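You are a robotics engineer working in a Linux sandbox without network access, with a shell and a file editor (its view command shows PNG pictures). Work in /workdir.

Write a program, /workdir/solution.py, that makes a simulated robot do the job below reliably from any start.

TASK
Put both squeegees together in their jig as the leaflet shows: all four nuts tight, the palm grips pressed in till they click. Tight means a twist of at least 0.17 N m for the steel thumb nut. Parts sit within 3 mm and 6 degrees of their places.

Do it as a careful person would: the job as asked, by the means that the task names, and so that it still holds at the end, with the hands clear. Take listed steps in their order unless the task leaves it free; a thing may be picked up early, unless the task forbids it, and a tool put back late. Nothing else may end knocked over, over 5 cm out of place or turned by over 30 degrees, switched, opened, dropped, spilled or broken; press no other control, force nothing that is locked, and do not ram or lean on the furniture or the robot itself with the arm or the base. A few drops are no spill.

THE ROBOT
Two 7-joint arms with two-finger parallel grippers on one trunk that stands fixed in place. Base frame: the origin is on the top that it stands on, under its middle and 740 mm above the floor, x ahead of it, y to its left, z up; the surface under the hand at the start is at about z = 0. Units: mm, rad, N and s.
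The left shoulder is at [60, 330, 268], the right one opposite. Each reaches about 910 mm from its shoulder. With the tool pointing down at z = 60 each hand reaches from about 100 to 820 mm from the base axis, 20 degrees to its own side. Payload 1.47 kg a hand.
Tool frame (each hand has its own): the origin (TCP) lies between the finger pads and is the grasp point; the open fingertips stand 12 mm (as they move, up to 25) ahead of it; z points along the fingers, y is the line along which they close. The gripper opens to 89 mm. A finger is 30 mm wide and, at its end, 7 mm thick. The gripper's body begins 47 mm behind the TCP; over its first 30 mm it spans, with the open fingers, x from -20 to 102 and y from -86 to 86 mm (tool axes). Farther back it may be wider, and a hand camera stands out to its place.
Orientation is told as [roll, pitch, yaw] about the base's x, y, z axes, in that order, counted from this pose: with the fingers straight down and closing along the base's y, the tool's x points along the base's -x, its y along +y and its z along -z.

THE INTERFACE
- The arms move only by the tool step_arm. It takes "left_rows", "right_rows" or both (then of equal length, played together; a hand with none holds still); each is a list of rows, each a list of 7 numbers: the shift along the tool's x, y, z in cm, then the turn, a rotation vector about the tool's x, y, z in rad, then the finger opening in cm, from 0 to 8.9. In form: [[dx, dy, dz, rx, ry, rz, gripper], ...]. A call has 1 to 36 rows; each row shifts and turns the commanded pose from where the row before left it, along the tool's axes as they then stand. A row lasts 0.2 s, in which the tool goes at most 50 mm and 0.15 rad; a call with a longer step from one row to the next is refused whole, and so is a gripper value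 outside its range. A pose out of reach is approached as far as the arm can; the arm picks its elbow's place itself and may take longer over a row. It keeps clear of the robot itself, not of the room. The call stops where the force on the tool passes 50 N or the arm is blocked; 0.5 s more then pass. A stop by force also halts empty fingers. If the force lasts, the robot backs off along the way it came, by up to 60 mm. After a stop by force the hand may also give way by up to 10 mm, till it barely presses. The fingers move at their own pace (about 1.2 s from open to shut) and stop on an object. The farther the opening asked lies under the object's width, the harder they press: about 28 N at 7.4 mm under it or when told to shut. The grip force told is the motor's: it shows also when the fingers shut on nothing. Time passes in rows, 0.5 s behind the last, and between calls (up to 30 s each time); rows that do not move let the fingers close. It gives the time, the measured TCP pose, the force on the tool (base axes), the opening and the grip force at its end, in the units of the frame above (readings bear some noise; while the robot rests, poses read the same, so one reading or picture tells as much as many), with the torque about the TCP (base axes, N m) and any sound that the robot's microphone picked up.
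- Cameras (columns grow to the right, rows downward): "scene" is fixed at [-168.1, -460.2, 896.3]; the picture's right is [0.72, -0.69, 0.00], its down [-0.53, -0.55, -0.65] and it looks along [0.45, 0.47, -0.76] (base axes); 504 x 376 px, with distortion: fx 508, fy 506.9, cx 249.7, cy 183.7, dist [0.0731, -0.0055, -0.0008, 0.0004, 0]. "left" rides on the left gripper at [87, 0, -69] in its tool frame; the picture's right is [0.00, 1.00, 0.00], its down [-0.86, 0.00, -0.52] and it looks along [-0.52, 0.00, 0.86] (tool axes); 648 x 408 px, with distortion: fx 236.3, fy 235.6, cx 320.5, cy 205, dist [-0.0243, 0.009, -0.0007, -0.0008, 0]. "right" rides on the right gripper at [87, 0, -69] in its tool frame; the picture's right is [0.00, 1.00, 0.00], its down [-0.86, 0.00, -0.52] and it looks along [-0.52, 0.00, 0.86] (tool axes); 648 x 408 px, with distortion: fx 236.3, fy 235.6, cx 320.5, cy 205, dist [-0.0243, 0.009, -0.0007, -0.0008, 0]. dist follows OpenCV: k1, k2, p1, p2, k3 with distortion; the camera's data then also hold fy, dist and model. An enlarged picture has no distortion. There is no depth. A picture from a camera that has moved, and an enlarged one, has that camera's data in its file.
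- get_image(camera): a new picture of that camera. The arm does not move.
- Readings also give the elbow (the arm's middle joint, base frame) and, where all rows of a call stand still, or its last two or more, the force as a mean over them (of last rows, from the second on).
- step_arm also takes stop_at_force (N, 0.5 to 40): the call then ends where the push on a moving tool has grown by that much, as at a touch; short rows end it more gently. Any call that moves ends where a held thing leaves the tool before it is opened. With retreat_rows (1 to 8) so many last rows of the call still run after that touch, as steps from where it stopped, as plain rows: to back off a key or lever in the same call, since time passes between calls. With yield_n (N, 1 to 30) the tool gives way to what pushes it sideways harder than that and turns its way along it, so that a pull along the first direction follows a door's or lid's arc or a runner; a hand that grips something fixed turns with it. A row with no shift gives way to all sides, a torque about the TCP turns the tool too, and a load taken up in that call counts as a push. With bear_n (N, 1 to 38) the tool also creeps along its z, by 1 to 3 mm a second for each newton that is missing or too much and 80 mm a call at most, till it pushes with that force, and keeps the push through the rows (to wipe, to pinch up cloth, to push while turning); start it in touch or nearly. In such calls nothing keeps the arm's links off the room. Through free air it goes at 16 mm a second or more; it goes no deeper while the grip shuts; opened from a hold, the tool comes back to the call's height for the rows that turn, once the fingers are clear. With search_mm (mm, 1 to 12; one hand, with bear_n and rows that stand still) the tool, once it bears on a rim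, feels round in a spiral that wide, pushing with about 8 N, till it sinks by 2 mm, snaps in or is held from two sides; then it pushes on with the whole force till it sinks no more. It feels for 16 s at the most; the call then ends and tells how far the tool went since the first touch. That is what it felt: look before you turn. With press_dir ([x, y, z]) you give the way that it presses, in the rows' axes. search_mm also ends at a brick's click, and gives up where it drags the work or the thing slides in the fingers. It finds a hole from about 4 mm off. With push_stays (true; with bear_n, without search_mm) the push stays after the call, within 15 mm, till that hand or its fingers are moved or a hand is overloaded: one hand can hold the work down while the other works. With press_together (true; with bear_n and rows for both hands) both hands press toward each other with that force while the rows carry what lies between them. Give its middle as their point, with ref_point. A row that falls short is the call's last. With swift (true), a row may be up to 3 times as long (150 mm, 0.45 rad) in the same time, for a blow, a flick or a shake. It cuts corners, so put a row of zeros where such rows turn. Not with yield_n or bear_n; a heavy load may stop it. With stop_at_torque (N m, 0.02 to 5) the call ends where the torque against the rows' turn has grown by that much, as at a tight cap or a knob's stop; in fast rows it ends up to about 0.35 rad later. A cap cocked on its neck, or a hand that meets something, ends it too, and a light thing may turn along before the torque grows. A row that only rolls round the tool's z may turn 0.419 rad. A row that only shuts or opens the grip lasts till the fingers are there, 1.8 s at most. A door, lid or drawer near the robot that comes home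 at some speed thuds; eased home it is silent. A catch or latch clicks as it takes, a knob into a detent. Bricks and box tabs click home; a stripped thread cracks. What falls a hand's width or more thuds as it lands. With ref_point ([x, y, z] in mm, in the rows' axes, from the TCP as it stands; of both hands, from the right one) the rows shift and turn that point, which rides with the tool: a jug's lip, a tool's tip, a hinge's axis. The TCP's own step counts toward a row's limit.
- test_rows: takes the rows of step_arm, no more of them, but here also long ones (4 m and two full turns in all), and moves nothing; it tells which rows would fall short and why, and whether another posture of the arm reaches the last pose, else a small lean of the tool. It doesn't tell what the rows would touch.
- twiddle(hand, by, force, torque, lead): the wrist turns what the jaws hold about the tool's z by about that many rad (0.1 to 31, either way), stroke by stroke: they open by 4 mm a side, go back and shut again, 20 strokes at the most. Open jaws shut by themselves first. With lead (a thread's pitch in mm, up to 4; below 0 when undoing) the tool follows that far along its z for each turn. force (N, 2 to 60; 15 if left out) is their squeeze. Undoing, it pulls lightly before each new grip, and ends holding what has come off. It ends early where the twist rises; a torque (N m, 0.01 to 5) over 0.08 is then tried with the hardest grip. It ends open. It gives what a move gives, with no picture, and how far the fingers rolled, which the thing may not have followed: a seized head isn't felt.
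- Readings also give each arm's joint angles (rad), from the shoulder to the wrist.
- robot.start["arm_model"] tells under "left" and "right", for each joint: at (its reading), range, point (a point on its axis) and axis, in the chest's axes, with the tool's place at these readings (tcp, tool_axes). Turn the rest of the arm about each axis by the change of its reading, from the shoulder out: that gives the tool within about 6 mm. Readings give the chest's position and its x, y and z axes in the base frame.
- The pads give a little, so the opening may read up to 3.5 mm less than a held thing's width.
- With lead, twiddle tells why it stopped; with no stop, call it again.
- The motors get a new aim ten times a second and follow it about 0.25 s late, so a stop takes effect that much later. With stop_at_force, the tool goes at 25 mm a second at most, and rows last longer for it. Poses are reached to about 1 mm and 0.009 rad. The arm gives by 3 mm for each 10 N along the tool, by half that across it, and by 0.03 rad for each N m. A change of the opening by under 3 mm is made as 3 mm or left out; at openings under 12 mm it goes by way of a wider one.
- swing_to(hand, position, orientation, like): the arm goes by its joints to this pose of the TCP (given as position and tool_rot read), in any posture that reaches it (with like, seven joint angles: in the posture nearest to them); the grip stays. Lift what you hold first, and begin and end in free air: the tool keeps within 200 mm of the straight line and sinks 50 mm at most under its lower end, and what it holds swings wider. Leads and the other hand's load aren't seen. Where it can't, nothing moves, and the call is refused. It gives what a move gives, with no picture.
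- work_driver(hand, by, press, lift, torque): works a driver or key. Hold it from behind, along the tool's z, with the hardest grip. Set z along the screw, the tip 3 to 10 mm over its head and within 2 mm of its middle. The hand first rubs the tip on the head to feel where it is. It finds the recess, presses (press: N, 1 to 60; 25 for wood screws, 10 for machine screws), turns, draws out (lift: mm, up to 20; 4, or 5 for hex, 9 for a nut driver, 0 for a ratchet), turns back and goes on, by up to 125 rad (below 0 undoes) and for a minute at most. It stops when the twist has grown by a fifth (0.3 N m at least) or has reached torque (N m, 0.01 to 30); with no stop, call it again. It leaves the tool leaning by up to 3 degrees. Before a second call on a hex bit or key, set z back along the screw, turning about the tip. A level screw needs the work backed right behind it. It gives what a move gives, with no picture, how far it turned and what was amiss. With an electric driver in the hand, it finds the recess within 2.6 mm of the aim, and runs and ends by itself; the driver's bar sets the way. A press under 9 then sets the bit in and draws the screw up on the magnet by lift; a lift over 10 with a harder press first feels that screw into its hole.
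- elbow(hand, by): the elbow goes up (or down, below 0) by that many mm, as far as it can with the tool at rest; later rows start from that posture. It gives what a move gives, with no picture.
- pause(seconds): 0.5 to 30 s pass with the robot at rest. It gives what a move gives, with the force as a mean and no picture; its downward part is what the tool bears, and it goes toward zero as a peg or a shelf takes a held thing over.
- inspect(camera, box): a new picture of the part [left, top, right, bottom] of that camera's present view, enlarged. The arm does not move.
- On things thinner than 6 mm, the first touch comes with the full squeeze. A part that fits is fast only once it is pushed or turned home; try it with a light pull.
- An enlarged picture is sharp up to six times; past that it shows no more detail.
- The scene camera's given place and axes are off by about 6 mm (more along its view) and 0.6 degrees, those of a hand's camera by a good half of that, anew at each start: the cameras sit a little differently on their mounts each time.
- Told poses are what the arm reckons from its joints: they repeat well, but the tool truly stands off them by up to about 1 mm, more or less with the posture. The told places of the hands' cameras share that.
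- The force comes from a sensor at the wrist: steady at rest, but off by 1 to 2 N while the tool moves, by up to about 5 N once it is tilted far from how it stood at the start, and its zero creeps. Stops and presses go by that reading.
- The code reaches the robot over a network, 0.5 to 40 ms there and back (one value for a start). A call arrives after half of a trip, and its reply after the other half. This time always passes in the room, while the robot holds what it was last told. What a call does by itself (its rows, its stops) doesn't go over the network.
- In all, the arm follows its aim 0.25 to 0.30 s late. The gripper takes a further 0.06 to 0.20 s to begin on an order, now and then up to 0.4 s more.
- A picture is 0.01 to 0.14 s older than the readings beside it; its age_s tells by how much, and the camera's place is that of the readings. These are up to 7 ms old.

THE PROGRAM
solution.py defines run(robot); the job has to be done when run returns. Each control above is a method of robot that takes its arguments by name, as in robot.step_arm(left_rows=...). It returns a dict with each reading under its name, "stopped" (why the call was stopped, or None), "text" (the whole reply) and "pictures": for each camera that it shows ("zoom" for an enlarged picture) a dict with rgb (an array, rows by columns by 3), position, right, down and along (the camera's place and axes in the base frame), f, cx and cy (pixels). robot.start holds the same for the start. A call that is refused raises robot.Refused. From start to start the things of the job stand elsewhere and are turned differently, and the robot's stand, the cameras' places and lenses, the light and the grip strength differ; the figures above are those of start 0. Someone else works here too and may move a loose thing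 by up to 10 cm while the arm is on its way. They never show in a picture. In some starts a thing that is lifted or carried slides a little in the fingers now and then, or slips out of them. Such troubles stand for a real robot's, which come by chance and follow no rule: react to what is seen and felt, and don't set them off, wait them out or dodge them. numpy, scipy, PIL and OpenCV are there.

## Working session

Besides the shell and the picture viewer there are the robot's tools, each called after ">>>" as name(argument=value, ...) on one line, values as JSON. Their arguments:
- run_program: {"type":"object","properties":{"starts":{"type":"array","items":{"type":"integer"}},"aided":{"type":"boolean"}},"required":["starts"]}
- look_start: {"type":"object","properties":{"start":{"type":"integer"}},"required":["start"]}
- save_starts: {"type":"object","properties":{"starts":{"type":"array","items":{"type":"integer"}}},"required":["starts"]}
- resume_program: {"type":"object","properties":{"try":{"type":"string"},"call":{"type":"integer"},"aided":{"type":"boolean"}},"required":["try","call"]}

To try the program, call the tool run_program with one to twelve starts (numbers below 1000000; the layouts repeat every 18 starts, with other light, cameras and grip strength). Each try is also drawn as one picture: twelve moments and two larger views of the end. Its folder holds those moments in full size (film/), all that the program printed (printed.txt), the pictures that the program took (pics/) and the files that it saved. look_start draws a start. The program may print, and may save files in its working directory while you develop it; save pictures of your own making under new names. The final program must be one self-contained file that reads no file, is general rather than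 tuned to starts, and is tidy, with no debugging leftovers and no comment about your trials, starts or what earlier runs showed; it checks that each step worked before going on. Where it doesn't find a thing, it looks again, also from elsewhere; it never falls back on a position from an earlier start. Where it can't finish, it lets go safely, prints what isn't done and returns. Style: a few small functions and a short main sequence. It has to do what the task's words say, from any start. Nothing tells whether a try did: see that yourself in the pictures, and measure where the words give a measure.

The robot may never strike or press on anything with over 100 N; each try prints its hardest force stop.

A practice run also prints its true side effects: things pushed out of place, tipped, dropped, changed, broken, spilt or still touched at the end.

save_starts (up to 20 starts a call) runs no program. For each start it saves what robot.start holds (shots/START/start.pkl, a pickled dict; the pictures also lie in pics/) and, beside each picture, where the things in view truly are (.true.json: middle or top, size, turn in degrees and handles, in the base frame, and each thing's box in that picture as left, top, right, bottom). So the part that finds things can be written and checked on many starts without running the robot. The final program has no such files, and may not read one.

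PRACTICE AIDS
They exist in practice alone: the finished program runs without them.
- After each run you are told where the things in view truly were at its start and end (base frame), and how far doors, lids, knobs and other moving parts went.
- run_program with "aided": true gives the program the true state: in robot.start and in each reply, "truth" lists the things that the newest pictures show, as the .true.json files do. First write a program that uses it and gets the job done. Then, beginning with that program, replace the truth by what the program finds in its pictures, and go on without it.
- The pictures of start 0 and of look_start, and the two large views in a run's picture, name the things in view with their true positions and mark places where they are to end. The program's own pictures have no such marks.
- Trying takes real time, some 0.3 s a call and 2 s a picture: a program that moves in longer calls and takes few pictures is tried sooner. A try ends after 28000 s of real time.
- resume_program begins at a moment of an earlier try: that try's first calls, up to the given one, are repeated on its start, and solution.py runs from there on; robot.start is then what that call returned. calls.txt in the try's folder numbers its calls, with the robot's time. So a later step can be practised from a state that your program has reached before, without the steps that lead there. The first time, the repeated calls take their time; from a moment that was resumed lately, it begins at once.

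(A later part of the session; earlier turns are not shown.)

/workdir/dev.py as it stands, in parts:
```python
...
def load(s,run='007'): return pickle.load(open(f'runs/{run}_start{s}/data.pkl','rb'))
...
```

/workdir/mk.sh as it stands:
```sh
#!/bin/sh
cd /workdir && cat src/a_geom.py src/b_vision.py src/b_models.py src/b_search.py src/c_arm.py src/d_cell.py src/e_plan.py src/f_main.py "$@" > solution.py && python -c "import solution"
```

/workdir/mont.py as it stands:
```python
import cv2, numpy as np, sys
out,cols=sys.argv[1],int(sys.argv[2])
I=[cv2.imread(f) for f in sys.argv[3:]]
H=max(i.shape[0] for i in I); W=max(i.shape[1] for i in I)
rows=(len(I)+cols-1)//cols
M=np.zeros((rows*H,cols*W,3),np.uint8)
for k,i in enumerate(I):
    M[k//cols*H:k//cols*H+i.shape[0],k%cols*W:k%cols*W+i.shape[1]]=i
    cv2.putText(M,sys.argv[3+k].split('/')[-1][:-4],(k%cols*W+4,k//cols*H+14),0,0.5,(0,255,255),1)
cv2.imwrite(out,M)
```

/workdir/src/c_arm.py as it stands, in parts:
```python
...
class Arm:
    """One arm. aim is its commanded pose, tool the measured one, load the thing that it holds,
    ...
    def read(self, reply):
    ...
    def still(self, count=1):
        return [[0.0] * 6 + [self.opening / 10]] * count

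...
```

```bash
cd /workdir; cut -c1-250 runs/015_start17/log.txt | grep -v "~ step_arm {'bear_n': 10} " | awk 'NR<=112'
```

```text
[36 45s] survey ['[578. -20.   0.] y-89.3'] jig 0.74; short ho 0.74 0.41; long hol 0.70 0.44; orange r 0.95; green ru 0.87; short cl 0.89 0.45; long cla 0.97 0.53; palm gri 0.87 0.67 0.50; thumb nu 0.94 0.92 0.91 0.76 0.68
[56 81s] calib 6 [-1.  -1.1 -1.3]r[-0. -0.  0.] [389.7 274.8  15.7] y90.0 0.61
[76 109s] calib 6 [0.5 2.2 5.8]r[ 0.  0. -0.] [ 390.4 -315.6   15.3] y90.3 0.58
[104 141s] survey ['[576. -22.   0.] y-89.3'] jig 0.78; short ho 0.78 0.40; long hol 0.71 0.43; orange r 0.91; green ru 0.97; short cl 0.97 0.45; long cla 0.98 0.50; palm gri 0.88 0.53 0.49; thumb nu 0.96 0.90 0.89 0.87 0.75
[104 141s] FIND jig
[109 155s] examine jig [290. -26.  18.] 0.78 right -> [290.9 -24.8  -0. ] y0.6 sc 0.68 | true d[ 0.9  0.2 -0.5] y0.0 tilt0
[109 155s] FIND long holder
[116 168s] examine long holder [548. 304.  24.] 0.71 left -> [546.3 306.7   9.6] y-124.8 lean[0. 6.] sc 0.79 | true d[ 1.1 -0.4  1.5] y-125.0 tilt6
[118 168s]  plan left cost 1.1 from [574.4 316.2  38.8] y55.2 lean[0. 6.] to [268.   58.7  50. ] y-179.4 seat calls 2
[129 189s]   picked: refit [ 0.2 -0.4 -0. ]r[ 0.  0. -0.] w 44.9 hold off [ 0.7 -1.   0.3]r[-0.2  0.4 -0. ]
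[132 194s]    in hand [-0.4  0.7  0. ] [ 0. -0.  0.] 0.82 
[135 196s]   sight True [ 0.  -0.4  0.3]r[-0.   0.  -0.4] sc 0.77 load sc 0.84
[140 202s]    lowered True over goal 8.4 part vs seat [0.1 0.9 5.5]r[ 0.  -0.3 -0. ] F [0.0, 0.2, -2.3]
[141 210s]      ~ step_arm {'bear_n': 10, 'search_mm': 4} | left joints allow a turn about the tool's z of: [4.712, -1.92] / the left tool went since the first touch: [-2.4, 0.6, -5.1] / stopped in row 5 (left hand): it sank and bears again, or is he
[141 210s]    pressed dz -5.6 part vs seat [-2.2  1.7 -0.3]r[ 0.6 -0.3  0.5]
[149 220s]   check True [-0.2  0.4  1.3] tilt 0.0 sc 0.78 | true d[ 1.4 -1.   1.6] y0.0 tilt0
[149 220s] FIND short holder
[156 231s] examine short holder [ 490. -416.   24.] 0.78 right -> [ 490.7 -416.8    8.9] y-76.9 sc 0.80 | true d[ 1.7 -0.8  0.9] y-77.0 tilt0
[158 231s]  plan right cost 0.0 from [ 505.3 -413.4   40.9] y103.1 to [291.1 -63.4  50.3] y-179.8 seat calls 2
[169 250s]      ~ step_arm {} | right joints allow a turn about the tool's z of: [1.745, -4.887] / stopped in row 5 (right hand): the held thing left the tool
[169 250s] TROUBLE <run_path>.Trouble: the short holder slipped out of the fingers
[170 251s] FIND short holder
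[175 257s] examine short holder [ 490. -417.   27.] 2.0 right -> [ 491.5 -417.7    8.7] y-76.6 sc 0.79 | true d[ 1.5 -0.7  0.7] y-77.0 tilt0
[177 257s]  plan right cost 0.0 from [ 506.1 -414.2   40.7] y103.4 to [291.1 -63.4  50.3] y-179.8 seat calls 2
[185 271s]      ~ step_arm {} | right joints allow a turn about the tool's z of: [1.745, -4.887] / stopped in row 4 (right hand): the held thing left the tool
[185 271s] TROUBLE <run_path>.Trouble: the short holder slipped out of the fingers
[186 272s] FIND short holder
[191 278s] examine short holder [ 490. -418.   27.] 2.0 right -> [ 492.5 -418.5    8.9] y-76.6 sc 0.79 | true d[ 1.5 -0.5  0.9] y-77.0 tilt0
[193 278s]  plan right cost 0.0 from [ 507.1 -415.    40.9] y103.4 to [291.1 -63.4  50.3] y-179.8 seat calls 2
[204 296s]   picked: refit [ 0.4 -0.1  0. ]r[-0.   0.  -0.1] w 44.9 hold off [-0.4 -0.1  0.5]r[-0.  -0.3  0.1]
[207 300s]    in hand [-0.5  0.1 -0.1] [ 0. -0. -0.] 0.79 
[210 303s]   sight True [-0.1  1.2  0.3]r[-0.  -0.   0.4] sc 0.8 load sc 0.83
[215 309s]    lowered True over goal 7.5 part vs seat [ 0.2 -0.6  4.6]r[-0.1 -0.1  0.1] F [-0.1, -0.2, -1.7]
[216 321s]      ~ step_arm {'bear_n': 10, 'search_mm': 4} | right joints allow a turn about the tool's z of: [2.967, -3.84] / the right tool went since the first touch: [-0.5, -0.3, -3.5] / stopped in row 5 (right hand): it sank and bears again, or i
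[216 321s]    pressed dz -5.8 part vs seat [-1.2 -0.1 -1.2]r[-0.1  0.5 -1.1]
[224 330s]   check True [-0.1 -0.3 -0.1] tilt 0.0 sc 0.79 | true d[ 1.2 -0.5  0.4] y0.0 tilt0
[224 330s] FIND green rubber
[229 335s] examine green rubber [ 390. -316.   18.] 0.97 right -> [ 390.4 -315.4   15.7] y-89.7 sc 0.67 | true d[ 1.4 -0.4  0.2] y-90.0 tilt0
[231 335s]  plan right cost 0.0 from [ 390.4 -315.4   40.8] y90.3 to [290.6  11.5  51.7] y-179.7 seat calls 2
[239 350s]   picked: refit [-0.1 -0.2  0. ]r[ 0.  0. -0.] w 47.9 hold off [ 0.1  0.4 -0.6]r[ 0.  -0.1  0.1]
[242 354s]    in hand [-0.1 -0.5  0.1] [ 0.  -0.  -0.1] 0.89 
[245 356s]   sight True [ 0.4 -0.5  0.1]r[-0.  -0.   0.4] sc 0.78 load sc 0.88
[248 359s]    in hand [-0.3  0.1  0. ] [ 0. -0. -0.] 0.85 
[250 362s]    lowered True over goal 28.8 part vs seat [ 0.1  0.1 25.8]r[0.2 0.2 0.2] F [0.0, -0.4, -0.9]
[251 380s]      ~ step_arm {'bear_n': 10, 'search_mm': 4} | right joints allow a turn about the tool's z of: [1.92, -4.887] / the right tool went since the first touch: [-0.2, 0.1, 0.0]
[251 380s]    pressed dz -13.9 part vs seat [ 0.1  1.6 11.9]r[ 0.6  0.  -2. ]
[258 392s]    lowered True over goal 1.8 z 59.0 F [-0.2, -0.5, 0.2]
[259 395s]    pressed dz -0.2 z 58.8
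[265 402s]   check True [ 0.8  1.8 -0.8] tilt 0.0 sc 0.74 | true d[ 0.9 -0.2  0.4] y0.0 tilt0
[265 402s] FIND orange rubber
[272 412s] examine orange rubber [390. 274.  18.] 0.91 left -> [389.9 274.7  15.9] y-89.9 sc 0.85 | true d[ 0.9 -0.3  0.4] y-90.0 tilt0
[274 412s]  plan left cost 0.0 from [389.9 274.7  41. ] y90.1 to [ 291.3 -110.    50.5] y-179.9 seat calls 2
[283 428s]   picked: refit [ 0.1 -0.2 -0. ]r[ 0.  -0.  -0.1] w 47.9 hold off [-0.3  0.5 -0.6]r[ 0.2 -0.1  0. ]
[286 432s]    in hand [-1.4 -0.7 -0.1] [-0.  0.  0.] 0.86 
[291 434s]   sight True [ 0.1 -0.5  0.1]r[-0.  -0.  -0.2] sc 0.74 load sc 0.91
[299 443s]    lowered True over goal 30.2 part vs seat [-0.2 -0.6 27.2]r[-0.1 -0.1  0.4] F [0.4, -0.2, 0.4]
[300 449s]      ~ step_arm {'bear_n': 10, 'search_mm': 4} | left joints allow a turn about the tool's z of: [4.887, -1.222] / the left tool went since the first touch: [-2.3, 2.1, -14.5] / stopped in row 5 (left hand): it sank and bears again, or is 
[300 449s]    pressed dz -14.4 part vs seat [-2.3  2.2 12.8]r[ 1.2 -0.4  0.2]
[313 468s]   check True [-0.3  1.1  0.7] tilt 0.0 sc 0.74 | true d[ 1.  -0.4  0.8] y0.0 tilt0
[313 468s] FIND long clamp strip
[318 474s] examine long clamp strip [314. 274.  18.] 0.98 left -> [315.  274.6  16.3] y90.0 sc 0.87 | true d[ 1.  -0.4  1.3] y-90.0 tilt0
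[320 474s]  plan left cost 0.0 from [315.  274.6  43.3] y90.0 to [291.1  20.   62.8] y-179.3 seat calls 2
[328 488s]   picked: refit [-0.5  0.1 -0. ]r[0. 0. 0.] w 26.0 hold off [ 0.4  0.2 -0.6]r[0.1 0.1 0.1]
[331 492s]    in hand [-1.7 -0.3  1.2] [-0.   0.2  0. ] 0.85 SLID
[334 494s]   sight True [ 0.6  0.9 -0.2]r[-0.  -0.  -0.5] sc 0.82 load sc 0.87
[340 502s]    lowered True over goal 20.9 part vs seat [-0.3  0.6 17.9]r[0.1 0.2 0. ] F [0.1, 0.6, 0.5]
[341 507s]      ~ step_arm {'bear_n': 10, 'search_mm': 4} | left joints allow a turn about the tool's z of: [4.887, -1.92] / the left tool went since the first touch: [-2.1, 1.6, -16.0] / stopped in row 5 (left hand): it sank and bears again, or is h
[341 507s]    pressed dz -16.0 part vs seat [ 1.9 -1.2  1.9]r[-0.2  0.5  0.2]
[354 525s]   check True [-0.2 -0.1 -0.7] tilt 0.0 sc 0.88 | true d[ 1.3 -1.2  0.8] y1.0 tilt0
[354 525s] FIND short clamp strip
[361 536s] examine short clamp strip [ 314. -316.   18.] 0.97 right -> [ 315.2 -315.6   15.3] y90.3 sc 0.76 | true d[ 1.2 -0.6  0.3] y-90.0 tilt0
[363 536s]  plan right cost 0.0 from [ 315.2 -315.6   42.3] y-89.7 to [ 291.2 -101.5   61.6] y179.9 seat calls 2
[373 553s]   picked: refit [-0.4  0.3  0.1]r[ 0.  -0.  -0.1] w 26.0 hold off [-0.1 -0.2 -0.2]r[-0.2 -0.3 -0.2]
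[379 559s]   sight True [-0.7  0.8  0.1]r[0.  0.  0.5] sc 0.77 load sc 0.84
[387 570s]    lowered True over goal 7.2 part vs seat [0.5 0.3 4.2]r[0.2 0.2 0. ] F [0.0, -1.2, 0.4]
[394 582s]    lowered True over goal 2.7 z 66.8 F [0.5, -0.5, 0.2]
[395 584s]    pressed dz -0.1 z 66.7
[402 591s]   check True [ 0.1  0.8 -0.4] tilt 0.0 sc 0.83 | true d[1.8 0.2 0.3] y-180.0 tilt0
[402 591s] FIND thumb nut
[407 598s] examine thumb nut [ 106. -426.   16.] 0.96 right -> [ 105.3 -426.5   -0.1] y-59.3 sc 0.83 | true d[ 0.3 -1.5 -0.1] y-56.0 tilt0
[409 598s]  plan right cost 3.0 from [ 104.9 -425.7   35.1] y120.7 lean[14.8  8.8] to [194.4 -84.   53.7] y-89.4 lean[-17.2  -0.2] ASIDE calls 2
[420 616s]   picked: refit [-0.  -0.1 -0. ]r[ 0.  0. -0.] w 23.6 hold off [ 1.  -0.1 -0.2]r[-0.  -0.1 -0.1]
[423 625s]    lowered True over goal 19.4 z 53.2 F [1.2, -1.3, -0.1]
[425 627s] FIND thumb nut
[430 632s] examine thumb nut [193. -83.  27.] 2.0 right -> [194.  -84.4  18.4] y32.4 sc 0.84 | true d[ 1.  -0.4  0.4] y94.0 tilt0
[432 632s]  plan right cost 0 from [194.  -84.4  52. ] y-87.6 to [231.5  20.7  77.1] y-119.8 seat calls 2
[440 644s]    lowered True over goal 6.5 z 58.5 F [0.2, -0.9, -0.2]
[440 644s] TROUBLE <run_path>.Trouble: something is in the way of the fingers at the thumb nut
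[441 646s] FIND thumb nut
[446 650s] examine thumb nut [194. -84.  27.] 2.0 right -> [193.8 -84.5  17.8] y42.7 sc 0.84 | true d[ 0.8 -0.5 -0.2] y94.0 tilt0
[448 650s]  plan right cost 0 from [193.8 -84.5  51.4] y-167.3 to [231.5  20.7  77.1] y-119.8 seat calls 2
[458 667s]   picked: refit [ 0.4 -0.3 -0. ]r[0. 0. 0.] w 23.1 hold off [ 0.4  0.3 -0.7]r[0.1 0.1 0.2]
[461 669s]    in hand [-1.2 -0.1 -0.1] [-0. -0.  0.] 0.84 
[464 672s]   sight True [-0.9  1.7 -0.3]r[-0.  -0.   0.2] sc 0.8 load sc 0.9
[472 682s]    lowered True over goal 11.6 part vs seat [-0.9 -0.1  8.6]r[-0.2  0.1  0. ] F [0.2, -0.9, -0.2]
[473 691s]      ~ step_arm {'bear_n': 10, 'search_mm': 4} | right joints allow a turn about the tool's z of: [2.967, -2.967] / the right tool went since the first touch: [-1.7, -2.0, -4.5] / stopped in row 5 (right hand): it sank and bears again, or 
[473 691s]    pressed dz -4.4 part vs seat [ 1.4 -0.6  4.2]r[0.1 0.1 0. ]
[480 763s]      ~ twiddle {'by': 31, 'torque': 0.26} | fingers rolled: 18.326 / strokes: 7
[480 763s]    twisted [-0.1 -0.3 -4.3] [229.4  20.8  76.6] j7 2.695
[481 823s]      ~ twiddle {'by': 31, 'torque': 0.26} | fingers rolled: 15.708 / strokes: 6
[481 823s]    twisted [ 0.2  0.1 -3.2] [229.6  20.9  73.4] j7 2.7
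[482 857s]      ~ twiddle {'by': 31, 'torque': 0.26} | fingers rolled: 4.032 / strokes: 4 / stopped: the twist at the wrist rose to the torque asked for
[482 857s]    twisted [ 0.8  0.3 -0.8] [230.4  21.2  72.6] j7 -0.567
[483 880s]      ~ twiddle {'by': 3, 'torque': 0.26} | fingers rolled: 1.03 / strokes: 4 / stopped: the twist at the wrist rose to the torque asked for
[483 880s]    twisted [ 0.3  0.4 -0.4] [230.7  21.6  72.2] j7 0.546
[489 885s]   check True [ 0.6 -0.8 -0.6] tilt 0.0 sc 0.89 | true d[1.2 0.5 0.6] y113.0 tilt0
[489 885s] FIND thumb nut
[496 895s] examine thumb nut [256. 374.  16.] 0.9 left -> [256.3 373.4   9. ] y50.2 sc 0.82 | true d[ 1.3 -0.6  1. ] y71.0 tilt0
[498 895s]  plan left cost 0 from [256.3 373.4  42.7] y-159.8 to [ 248.7 -100.9   76.3] y120.4 seat calls 2
[509 913s]   picked: refit [ 0.1 -0.6 -0. ]r[ 0.  0. -0.] w 23.1 hold off [ 0.2  0.2 -0.7]r[-0.  -0.3  0. ]
[512 917s]    in hand [-1.8 -0.2 -0.1] [-0.  0. -0.] 0.89 SLID
[515 919s]   sight True [ 1.  -0.1  0.1]r[ 0.  -0.  -0.2] sc 0.8 load sc 0.9
```

```bash
cd /workdir && cut -c1-230 runs/015_start14/log.txt | sed -n '2,3p;5,24p'; echo; cut -c1-230 runs/015_start12/log.txt | sed -n '2,3p;5,22p'; tail -qn1 runs/015*/log.txt
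```

```text
[69 95s] survey ['[318. 386.   0.] y-91.4'] jig 0.58; short ho 0.77 0.42; long hol 0.57 0.40; orange r 0.68; green ru 0.95; short cl 0.95 0.48; long cla 0.64 0.45; palm gri 0.82 0.47 0.46; thumb nu 0.97 0.87 0.86 0.82 0.63
[99 141s] survey ['[578. -20.   0.] y-91.4'] jig 0.58; short ho 0.82 0.45; long hol 0.70 0.37; orange r 0.91; green ru 0.95; short cl 0.95 0.46; long cla 0.74 0.59; palm gri 0.76 0.63 0.47; thumb nu 0.98 0.97 0.96 0.84 0.65
[139 204s] calib 6 [-3.5  1.9 -3. ]r[-0. -0. -0.] [ 388.3 -314.7   14. ] y90.2 0.5
[167 237s] survey ['[574. -20.   0.] y-89.3'] jig 0.73; short ho 0.82 0.41; long hol 0.72 0.38; orange r 0.90; green ru 0.95; short cl 0.95 0.44; long cla 0.92 0.40; palm gri 0.93 0.57 0.56; thumb nu 0.94 0.92 0.87 0.87 0.68
[167 237s] FIND jig
[172 250s] examine jig [368. -20.  18.] 0.73 right -> [385.5 -20.2  -1.3] y90.1 sc 0.62 | true d[15.5 -0.2 -1.8] y-90.0 tilt0
[172 250s] FIND long holder
[179 262s] examine long holder [502. 334.  24.] 0.72 left -> [502.1 332.5  10.2] y94.8 sc 0.72 | true d[0.1 0.5 2.2] y95.0 tilt0
[181 262s]  plan left cost 0.0 from [487.1 331.3  42.2] y94.8 to [301.7 -20.4  48.7] y90.1 seat calls 2
[189 277s]   picked: refit [-0.1  1.3  0. ]r[-0.   0.  -0.1] w 44.8 hold off [-0.4 -0.  -0.3]r[ 0.1  0.  -0.2]
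[192 281s]    in hand [0.  0.8 0. ] [0.  0.1 0. ] 0.72 
[195 283s]    in hand [0.3 0.6 0. ] [ 0.   0.  -0.1] 0.76 
[195 283s]   sight True [ 5.4 -3.9 -0.2]r[-0. -0. -0.] sc 0.61 load sc 0.76
[197 285s]      ~ step_arm {} | left joints allow a turn about the tool's z of: [3.316, -3.316] / stopped in row 5 (left hand): the held thing left the tool
[197 285s] TROUBLE <run_path>.Trouble: the long holder slipped out of the fingers
[199 288s] FIND long holder
[204 292s] examine long holder [320. -16.  27.] 2.0 left -> [308.4 -11.1  25.2] y88.4 sc 0.77 | true d[-0.6  0.9  2.2] y88.0 tilt0
[206 292s]  plan left cost 0.0 from [293.4 -10.7  57.3] y88.4 to [305.5 -14.9  48.6] y90.1 seat calls 2
[214 306s]   picked: refit [0.5 1.  0. ]r[-0.   0.  -0.1] w 45.2 hold off [0.4 0.6 1. ]r[-0.2  0.1  0.2]
[217 308s]    in hand [ 0.3  0.7 -0. ] [ 0.  0. -0.] 0.75 
[220 310s]   sight True [ 0.8 -0.  -0.1]r[-0. -0. -0.] sc 0.61 load sc 0.76
[228 319s]    lowered True over goal 11.9 part vs seat [-0.9 -0.2  8.9]r[ 0.   0.2 -0.1] F [-0.2, -0.3, -2.8]

[56 81s] calib 6 [-0.6  2.5 -0.8]r[-0.1 -0.  -0. ] [340.   34.2  14.8] y90.3 0.46
[76 108s] calib 6 [-1.9  2.8 -3.7]r[-0.  -0.1 -0. ] [339.4  34.6  13.9] y90.3 0.5
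[104 141s] FIND jig
[111 158s] examine jig [310. 324.  18.] 0.67 left -> [337.  329.3  -1. ] y90.3 sc 0.62 | true d[17.  -0.7 -1.5] y-90.0 tilt0
[111 158s] FIND long holder
[116 166s] examine long holder [512. 728.  24.] 0.87 left -> [513.5 730.2   6.6] y130.1 lean[-0.5  4.3] sc 0.73 | true d[ 1.7 -0.7 -0.4] y130.0 tilt4
[118 166s]  plan left cost 1.1 from [490.3 737.6  40.4] y-49.9 lean[-0.5  4.3] to [253.1 350.8  49. ] y-89.7 seat calls 2
[129 185s]   picked: refit [0.1 0.4 0. ]r[-0.  -0.  -0.2] w 45.4 hold off [-0.2 -0.2  0.2]r[0.2 0.  0.1]
[132 190s]    in hand [-0.4 -0.1 -0.1] [-0.  0. -0.] 0.73 
[135 192s]   sight True [-2.8 -0.   0.3]r[-0. -0. -0.] sc 0.53 load sc 0.76
[139 195s]      ~ step_arm {} | left hand out of reach, approached as far as the arm can: row 1 (row 1: the arm would meet the robot's body; short by 9.0 mm and 0.0 rad) / left joints allow a turn about the tool's z of: [4.189, 0.
[140 196s]      ~ step_arm {} | left hand out of reach, approached as far as the arm can: row 1 (row 1: the arm would meet the robot's body; short by 9.0 mm and 0.0 rad) / left joints allow a turn about the tool's z of: [4.189, 0.
[141 200s]    lowered False over goal 21.2 part vs seat [-0.2 -0.  18.2]r[-0.1  0.1 -0. ] F [0.3, 0.7, -3.0]
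[142 212s]      ~ step_arm {'bear_n': 10, 'search_mm': 4} | left hand out of reach, approached as far as the arm can: row 1, 2, 3, 4, 5 (row 1: the arm would meet the robot's body; short by 0.0 mm and 0.0 rad) / left joints allow 
[142 212s]    pressed dz -1.6 part vs seat [ 0.2  0.3 16.6]r[-0.1  0.1 -0. ]
[149 218s]   sight True [-5.7  0.1  0.3]r[-0.  0. -0.] sc 0.57 load sc 0.78
[153 221s]      ~ step_arm {} | left hand out of reach, approached as far as the arm can: row 1 (row 1: the arm would meet the robot's body; short by 11.0 mm and 0.0 rad) / left joints allow a turn about the tool's z of: [4.189, 0
[154 222s]      ~ step_arm {} | left hand out of reach, approached as far as the arm can: row 1 (row 1: the arm would meet the robot's body; short by 11.0 mm and 0.0 rad) / left joints allow a turn about the tool's z of: [4.189, 0
[155 222s]      ~ step_arm {} | left hand out of reach, approached as far as the arm can: row 1 (row 1: the arm would meet the robot's body; short by 11.0 mm and 0.0 rad) / left joints allow a turn about the tool's z of: [4.189, 0
[156 223s]      ~ step_arm {} | left hand out of reach, approached as far as the arm can: row 1 (row 1: the arm would meet the robot's body; short by 11.0 mm and 0.0 rad) / left joints allow a turn about the tool's z of: [4.189, 0
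[601 1033s] END {'step_arm': 319, 'test_rows': 151, 'inspect': 131} real 1597s
[732 1252s] END {'step_arm': 392, 'test_rows': 186, 'inspect': 154} real 1939s
[729 1720s] END {'step_arm': 403, 'test_rows': 172, 'inspect': 138, 'twiddle': 16} real 3039s
[788 1476s] END {'step_arm': 382, 'test_rows': 215, 'inspect': 179, 'twiddle': 12} real 2460s
```

```bash
cd /workdir && sed -i 's/|\(.*\)joints allow[^/]*\//|\1/' runs/015*/log.txt; grep -n "FIND thumb" runs/015_start2/log.txt | head -1; awk '/FIND thumb/{f=1} f' runs/015_start2/log.txt | grep -v -E "twi|in hand|sight|pressed" | cut -c1-215 | tail -42; grep -h -B2 "left the tool" runs/015*/log.txt | cut -c1-130 | grep -v "^--"; sed -n 166,171p runs/015_start17/calls.txt | cut -c1-200; ls runs/015_start17/pics | head -5
```

```text
69:[366 527s] FIND thumb nut
[457 642s]  plan right cost 0 from [ 275.5 -574.2   27.4] y54.4 lean[-48.9  35. ] to [311.7 -10.   49.3] y-90.1 lean[-9.8  0. ] ASIDE calls 2
[463 657s]    lowered True over goal 1.4 z 28.8 F [0.7, -0.7, 1.7]
[466 662s]   picked: refit [-0.6 -0.2  0. ]r[ 0. -0.  0.] w 22.8 hold off [-2.3  0.1  0.8]r[ 0.  -0.1  0. ]
[469 672s]    lowered True over goal 22.7 z 52.4 F [0.8, -0.8, 0.3]
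[471 675s] FIND thumb nut
[476 680s] examine thumb nut [313. -23.  32.] 2.0 right -> None
[486 694s] examine thumb nut [308. -14.  16.] 0.91 right -> None
[491 705s] examine thumb nut [108. 186.  16.] 0.95 right -> [106.2 186.9  -0.4] y22.2 sc 0.86 | true d[-1.8 -0.1 -0.4] y-119.0 tilt0
[497 705s]  plan right cost 0 from [106.2 186.9  33.2] y-127.8 to [ 416.7 -179.    75.5] y-150.0 seat calls 6
[505 718s]   picked: refit [-0.3 -0.2  0. ]r[0. 0. 0.] w 23.1 hold off [ 0.1  0.1 -0.3]r[-0.1  0.   0. ]
[516 731s]    lowered True over goal 9.7 part vs seat [-1.1  0.8  6.7]r[ 0.  -0.2 -0.1] F [0.7, -0.4, 0.2]
[532 950s]   check True [ 0.2  0.1 -0.2] tilt 0.0 sc 0.85 | true d[-1.4  0.2 -0.3] y-151.0 tilt0
[532 950s] FIND thumb nut
[539 959s] examine thumb nut [410. 532.  16.] 0.62 left -> None
[549 968s] examine thumb nut [383. 521.  16.] 0.36 left -> None
[554 972s] examine thumb nut [498. 532.  16.] 0.6 left -> None
[566 986s] examine thumb nut [ -48. -890.   16.] 0.59 right -> None
[599 1022s] survey ['[ 574. -120.    0.] y-89.3'] jig ; short ho 0.37 0.36; long hol ; orange r ; green ru ; short cl 0.71 0.42; long cla 0.37 0.35; palm gri 0.95 0.87 0.38; thumb nu 0.89 0.85 0.83 0.58 0.58
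[604 1034s] examine thumb nut [ 252. -426.   16.] 0.89 right -> [ 254.2 -425.8    8.2] y-24.5 sc 0.85 | true d[-0.8  0.2  0.2] y169.0 tilt0
[606 1034s]  plan right cost 0 from [ 254.2 -425.8   41.9] y155.5 to [414.3 -59.6  75.5] y-149.9 seat calls 2
[614 1047s]   picked: refit [-0.1 -0.  -0. ]r[ 0.  0. -0.] w 22.8 hold off [ 0.  -0.3 -0.3]r[ 0.3  0.1 -0.1]
[626 1061s]    lowered True over goal 9.3 part vs seat [-0.2  0.5  6.3]r[ 0.1 -0.2  0.1] F [0.5, 0.3, 0.2]
[642 1271s]   check True [ 0.1 -0.1  0.2] tilt 0.0 sc 0.82 | true d[-0.9  0.   0.1] y-148.0 tilt0
[642 1271s] FIND thumb nut
[647 1276s] examine thumb nut [308. -12.  16.] 0.85 right -> None
[657 1291s] examine thumb nut [307. -13.  16.] 0.9 right -> None
[668 1304s] examine thumb nut [198. 300.  16.] 0.83 right -> [204.8 298.8  11.7] y177.1 lean[ -4.5 -89.9] sc 0.80 | true d[-1.1  0.2  0.7] y87.0 tilt90
[672 1304s]  plan right cost 30 from [192.9 299.4  28.3] y177.1 to [311.7 -26.1  46.4] y-90.1 ASIDE calls 4
[683 1326s]   picked: refit [0.  0.4 0.9]r[-1.2  0.  -0. ] w 22.8 hold off [ 0.2 -0.   0.6]r[ 0.2 -0.1  0. ]
[686 1332s]    lowered True over goal 36.5 part vs seat [ 67.4 -91.7   4.4]r[-46.7  80.9  46.7] F [1.5, 0.4, -0.7]
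[688 1334s] FIND thumb nut
[693 1339s] examine thumb nut [311. -23.  46.] 2.0 right -> None
[703 1354s] examine thumb nut [308. -10.  16.] 0.64 right -> None
[703 1354s] examine thumb nut [ 560. -274.   16.] 0.58 right -> None
[710 1369s] examine thumb nut [ 560. -252.   16.] 0.58 left -> None
[745 1408s] survey ['[ 574. -122.    0.] y-91.4'] jig ; short ho ; long hol 0.35; orange r ; green ru ; short cl 0.52 0.47; long cla 0.44 0.38; palm gri 0.96 0.94 0.42; thumb nu 0.70 0.65 0.62 0.62 0.60
[750 1424s] examine thumb nut [310. -10.  16.] 0.7 right -> None
[760 1439s] examine thumb nut [309. -13.  16.] 0.65 right -> None
[767 1455s] examine thumb nut [496. 500.  16.] 0.65 left -> None
[777 1464s] examine thumb nut [601. 543.  16.] 0.46 left -> None
[782 1468s] examine thumb nut [666. 502.  16.] 0.62 left -> None
[786 1472s]      ~ step_arm {} | left  stops so far: 1, the hardest at 75 N / stopped in row 5 (left hand): the force on the tool passed its limit at 75 N (the readings are from after the stop)
[254 394s]      ~ step_arm {'bear_n': 10, 'search_mm': 4} | left  the left tool went since the first touch: [-0.5, 1.0, 0.0]
[254 394s]    pressed dz -0.2 part vs seat [ 1.6 -0.3  6.1]r[ 0.  -0.2  1.1]
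[255 395s]      ~ step_arm {} | left  stopped in row 5 (left hand): the held thing left the tool
[312 504s]      ~ step_arm {'bear_n': 10, 'search_mm': 4} | left  the left tool went since the first touch: [0.8, -0.8, 0.0]
[312 504s]    pressed dz 0.1 part vs seat [-0.6 -1.7  5.7]r[-0.1  0.1 -0.9]
[315 507s]      ~ step_arm {} | left  stopped in row 7 (left hand): the held thing left the tool
[430 724s]      ~ step_arm {'bear_n': 10, 'search_mm': 4} | left  the left tool went since the first touch: [0.2, 1.1, 0.0]
[430 724s]    pressed dz -0.6 part vs seat [ 1.1 -1.9  5.4]r[-0.2 -0.1 -0.5]
[433 726s]      ~ step_arm {} | left  stopped in row 4 (left hand): the held thing left the tool
[195 283s]    in hand [0.3 0.6 0. ] [ 0.   0.  -0.1] 0.76 
[195 283s]   sight True [ 5.4 -3.9 -0.2]r[-0. -0. -0.] sc 0.61 load sc 0.76
[197 285s]      ~ step_arm {} | left  stopped in row 5 (left hand): the held thing left the tool
[481 812s]      ~ step_arm {'bear_n': 10, 'search_mm': 4} | left  the left tool went since the first touch: [1.0, 0.4, -2.4]
[481 812s]    pressed dz -2.9 part vs seat [-0.  -1.4  6.9]r[ 0.1 -0.1  0.8]
[484 814s]      ~ step_arm {} | left  stopped in row 5 (left hand): the held thing left the tool
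[639 1088s]    pressed dz -0.2 part vs seat [-1.2 -1.1  9.4]r[-0.1  0.1  0.4]
[646 1094s]   sight True [ 0.1 -0.1  0. ]r[ 0.   0.  -0.1] sc 0.58 load sc 0.77
[648 1096s]      ~ step_arm {} | left  stopped in row 7 (left hand): the held thing left the tool
[156 231s] examine short holder [ 490. -416.   24.] 0.78 right -> [ 490.7 -416.8    8.9] y-76.9 sc 0.80 | true d[ 1.7 -0.8  0.9] y
[158 231s]  plan right cost 0.0 from [ 505.3 -413.4   40.9] y103.1 to [291.1 -63.4  50.3] y-179.8 seat calls 2
[169 250s]      ~ step_arm {} | right  stopped in row 5 (right hand): the held thing left the tool
[175 257s] examine short holder [ 490. -417.   27.] 2.0 right -> [ 491.5 -417.7    8.7] y-76.6 sc 0.79 | true d[ 1.5 -0.7  0.7] y-
[177 257s]  plan right cost 0.0 from [ 506.1 -414.2   40.7] y103.4 to [291.1 -63.4  50.3] y-179.8 seat calls 2
[185 271s]      ~ step_arm {} | right  stopped in row 4 (right hand): the held thing left the tool
[439 620s] examine thumb nut [ 263. -578.   11.] 2.0 right -> [ 262.2 -568.9   11.1] y-86.3 lean[89.8  5.9] sc 0.80 | true d[-0.2 
[441 620s]  plan right cost 0 from [ 263.6 -589.4   29.9] y93.7 lean[9.7 0.6] to [299.8 -16.2  47. ] y150.0 lean[-30.1 -52.1] ASID
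[449 636s]      ~ step_arm {} | right  stopped in row 5 (right hand): the held thing left the tool
166 242.9 s step_arm
167 246.6 s step_arm
168 248.6 s step_arm
169 249.8 s step_arm
170 251.1 s step_arm
171 251.2 s test_rows
000_left.json
000_left.png
000_right.json
000_right.png
000_scene.json
```

```bash
cd /workdir && python mont.py v/m1.png 1 runs/015_start14/o0172_examine.jpg runs/015_start12/o0111_examine.jpg
```

```text
(no output)
```

View /workdir/v/m1.png

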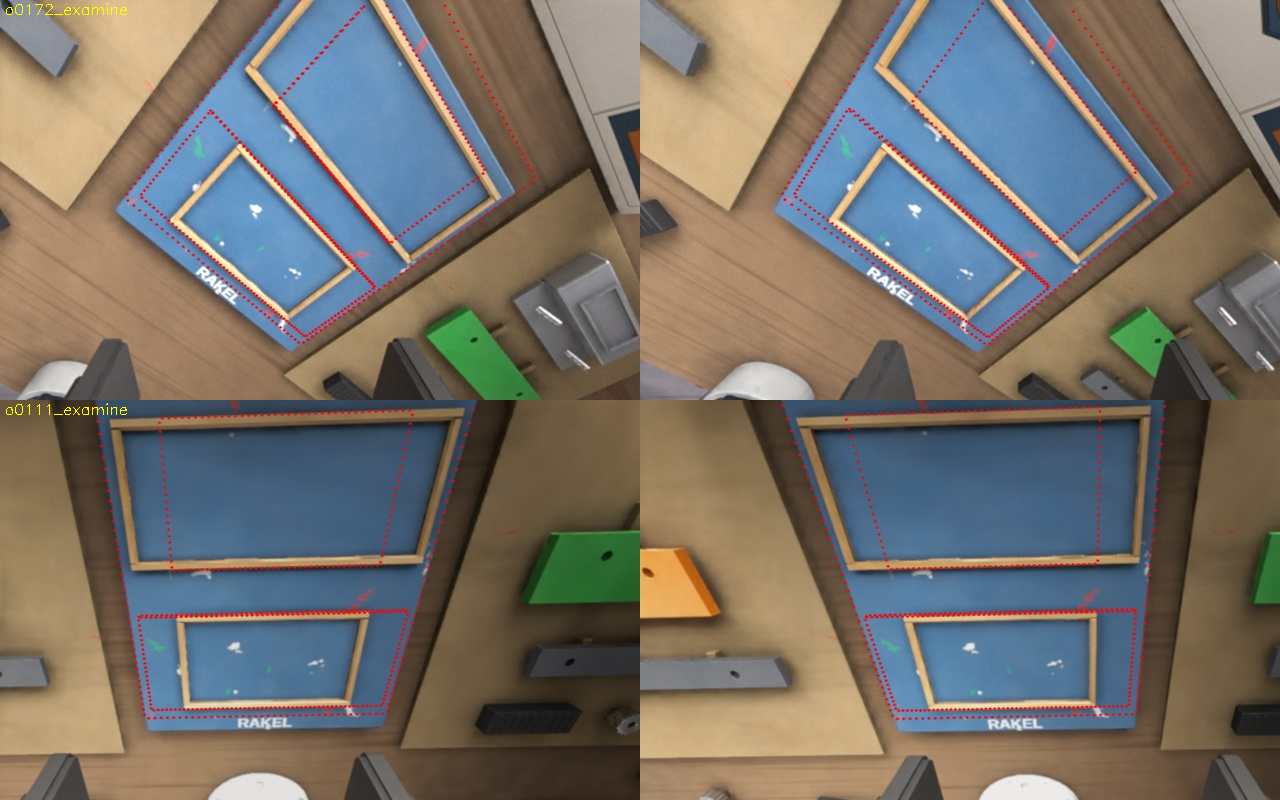

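```bash
cd /workdir && cat > t_slip.py <<'E'
import pickle
np.set_printoptions(precision=2,suppress=True,linewidth=200)
def run(robot):
    first=pickle.load(open('/workdir/runs/015_start17/first.pkl','rb')); now=robot.start
    robot.start={**first,**{k:v for k,v in now.items() if k not in('pictures','truth')}}
    a=Arm(robot,'right'); a.opening=0.0
    def go(dz,n,still=3):
        r=a.read(robot.step_arm(right_rows=[[0,0,-dz/n/10,0,0,0,0]]*n+a.still(still)))
        print(f"dz {dz} in {n}: t {r['t']} z {a.tool[2,3]} w {a.width} grip {r['right_grasp_force']} F {r['right_contact_force']} T {r['right_wrist_torque']} {r['stopped']}")
        return r['stopped']
    print(a.tool[:3,3],a.width,now['right_grasp_force'])
    robot.inspect(camera='right',box=[200,120,440,280])
    for dz,n in ((10,3),(20,4),(37,6),(-55,8),(55,8),(-55,4),(55,4),(-55,2),(55,2),(-55,2),(55,2),(-55,2),(55,2),(-55,2),(55,2)):
        if go(dz,n): break
    robot.inspect(camera='right',box=[200,120,440,280])
E
./mk.sh t_slip.py; awk '/FIND thumb/{f=1} f' runs/015_start2/log.txt | grep -v -E "twi|in hand|sight|pressed" | cut -c1-215 | head -24
```

```text
[366 527s] FIND thumb nut
[371 533s] examine thumb nut [ 266. -578.   16.] 0.98 right -> [ 265.1 -567.9   10.2] y-88.8 lean[90.   1.8] sc 0.79 | true d[-0.7  1.1 -0.8] y0.0 tilt90
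[373 533s]  plan right cost 0 from [ 265.5 -588.4   29.1] y91.2 lean[9.7 0.2] to [299.8 -16.2  47. ] y150.0 lean[-30.1 -52.1] ASIDE calls 2
[382 554s]   picked: refit [-0.  -0.1 -1.1]r[-0.8 -0.  -0. ] w 22.5 hold off [-0.3 -0.3  0.2]r[ 0.4 -0.2  0.2]
[384 554s] TROUBLE <run_path>.Trouble: the right arm finds no clear way
[387 560s]    lowered True over goal 19.7 z 28.9 F [0.8, -0.1, -0.2]
[389 562s] FIND thumb nut
[394 567s] examine thumb nut [ 265. -576.   10.] 2.0 right -> [ 263.6 -569.4   11.4] y-87.2 lean[89.9  4.4] sc 0.83 | true d[-1.   0.7  0.4] y2.0 tilt90
[396 567s]  plan right cost 0 from [ 264.6 -589.8   30.3] y92.8 lean[9.7 0.5] to [299.8 -16.2  47. ] y150.0 lean[-30.1 -52.1] ASIDE calls 2
[404 580s]   picked: refit [-0.   0.5 -0.2]r[ 0.3 -0.  -0. ] w 22.8 hold off [-0.5  0.4  0.4]r[-0.3  0.2  0.2]
[406 580s] TROUBLE <run_path>.Trouble: the right arm finds no clear way
[409 586s]    lowered True over goal 19.8 z 30.4 F [0.6, -0.2, -0.1]
[411 588s] FIND thumb nut
[416 593s] examine thumb nut [ 264. -578.   11.] 2.0 right -> [ 263.7 -569.1   11. ] y-87.6 lean[89.9  3.7] sc 0.82 | true d[-1.   0.9  0. ] y2.0 tilt90
[418 593s]  plan right cost 0 from [ 264.5 -589.6   29.8] y92.4 lean[9.7 0.4] to [299.8 -16.2  47. ] y150.0 lean[-30.1 -52.1] ASIDE calls 2
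[427 608s]   picked: refit [-0.  -0.2 -0.5]r[-0.9 -0.  -0. ] w 22.8 hold off [ 0.5  0.2 -0.4]r[ 0.3 -0.1 -0.1]
[429 608s] TROUBLE <run_path>.Trouble: the right arm finds no clear way
[432 613s]    lowered True over goal 20.1 z 29.6 F [0.8, -0.2, 0.0]
[434 616s] FIND thumb nut
[439 620s] examine thumb nut [ 263. -578.   11.] 2.0 right -> [ 262.2 -568.9   11.1] y-86.3 lean[89.8  5.9] sc 0.80 | true d[-0.2  1.1  0.1] y3.0 tilt90
[441 620s]  plan right cost 0 from [ 263.6 -589.4   29.9] y93.7 lean[9.7 0.6] to [299.8 -16.2  47. ] y150.0 lean[-30.1 -52.1] ASIDE calls 2
[449 636s]      ~ step_arm {} | right  stopped in row 5 (right hand): the held thing left the tool
[449 636s] TROUBLE <run_path>.Trouble: the thumb nut slipped out of the fingers
[450 638s] FIND thumb nut
```

>>> resume_program(try="015_start17", call=168, aided=true)

```text
start 17: the program ran to its end; ended at 254 s after 5 calls; force stops 0; side effects: none; picture: runs/016_start17/film.png
truly, at the start (base frame, mm): squeegee jig middle [290.0, -25.0, 12.0], turned 0.0 degrees; long squeegee holder middle [547.0, 307.0, 25.0], turned -125.0 degrees; green squeegee rubber middle [389.0, -315.0, 20.0], turned -90.0 degrees; long clamp strip middle [314.0, 275.0, 19.0], turned -90.0 degrees; short squeegee holder middle [489.0, -416.0, 25.0], turned -77.0 degrees; orange squeegee rubber middle [389.0, 275.0, 20.0], turned -90.0 degrees; short clamp strip middle [314.0, -315.0, 19.0], turned -90.0 degrees; steel thumb nut middle [255.0, 374.0, 17.0], turned 71.0 degrees; steel thumb nut middle [231.0, 270.0, 17.0], turned 106.0 degrees; palm grip middle [110.0, 171.0, 8.0], turned 34.0 degrees; steel thumb nut middle [250.0, -360.0, 17.0], turned -90.0 degrees; palm grip middle [250.0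, -245.0, 16.0], turned -90.0 degrees; squeegees parts board middle [380.0, -315.0, 8.0], turned -90.0 degrees; squeegees parts board middle [380.0, 275.0, 8.0], turned -90.0 degrees; leaflet middle [655.0, -20.0, 133.0], turned -90.0 degrees
truly, at the end (base frame, mm): squeegee jig middle [290.0, -25.0, 12.0], turned 0.0 degrees; long squeegee holder middle [289.0, 45.0, 35.0], turned 0.0 degrees; green squeegee rubber middle [389.0, -315.0, 20.0], turned -90.0 degrees; long clamp strip middle [314.0, 275.0, 19.0], turned -90.0 degrees; short squeegee holder middle [491.0, -416.0, 25.0], turned -77.0 degrees; orange squeegee rubber middle [389.0, 275.0, 20.0], turned -90.0 degrees; short clamp strip middle [314.0, -315.0, 19.0], turned -90.0 degrees; steel thumb nut middle [255.0, 374.0, 17.0], turned 71.0 degrees; steel thumb nut middle [231.0, 270.0, 17.0], turned 106.0 degrees; palm grip middle [110.0, 171.0, 8.0], turned 34.0 degrees; steel thumb nut middle [250.0, -360.0, 17.0], turned -90.0 degrees; palm grip middle [250.0, -245.0, 16.0], turned -90.0 degrees; squeegees parts board middle [380.0, -315.0, 8.0], turned -90.0 degrees; leaflet middle [655.0, -20.0, 133.0], turned -90.0 degrees
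[ 505.2 -413.2   41.6] 44.9 27.5
dz 10 in 3: t 250.4 z 51.1 w 44.9 grip 27.2 F [0.1, -0.3, -2.1] T [0.04, 0.01, -0.01] None
dz 20 in 4: t 252.4 z 71.1 w 44.9 grip 27.8 F [-0.2, -1.0, -2.0] T [0.15, -0.04, 0.0] None
dz 37 in 6: t 253.7 z 99.1 w 26.0 grip 1.5 F [-0.2, -0.2, -0.2] T [0.04, -0.03, 0.0] stopped in row 5 (right hand): the held thing left the tool; the commanded pose is now the measured one
```

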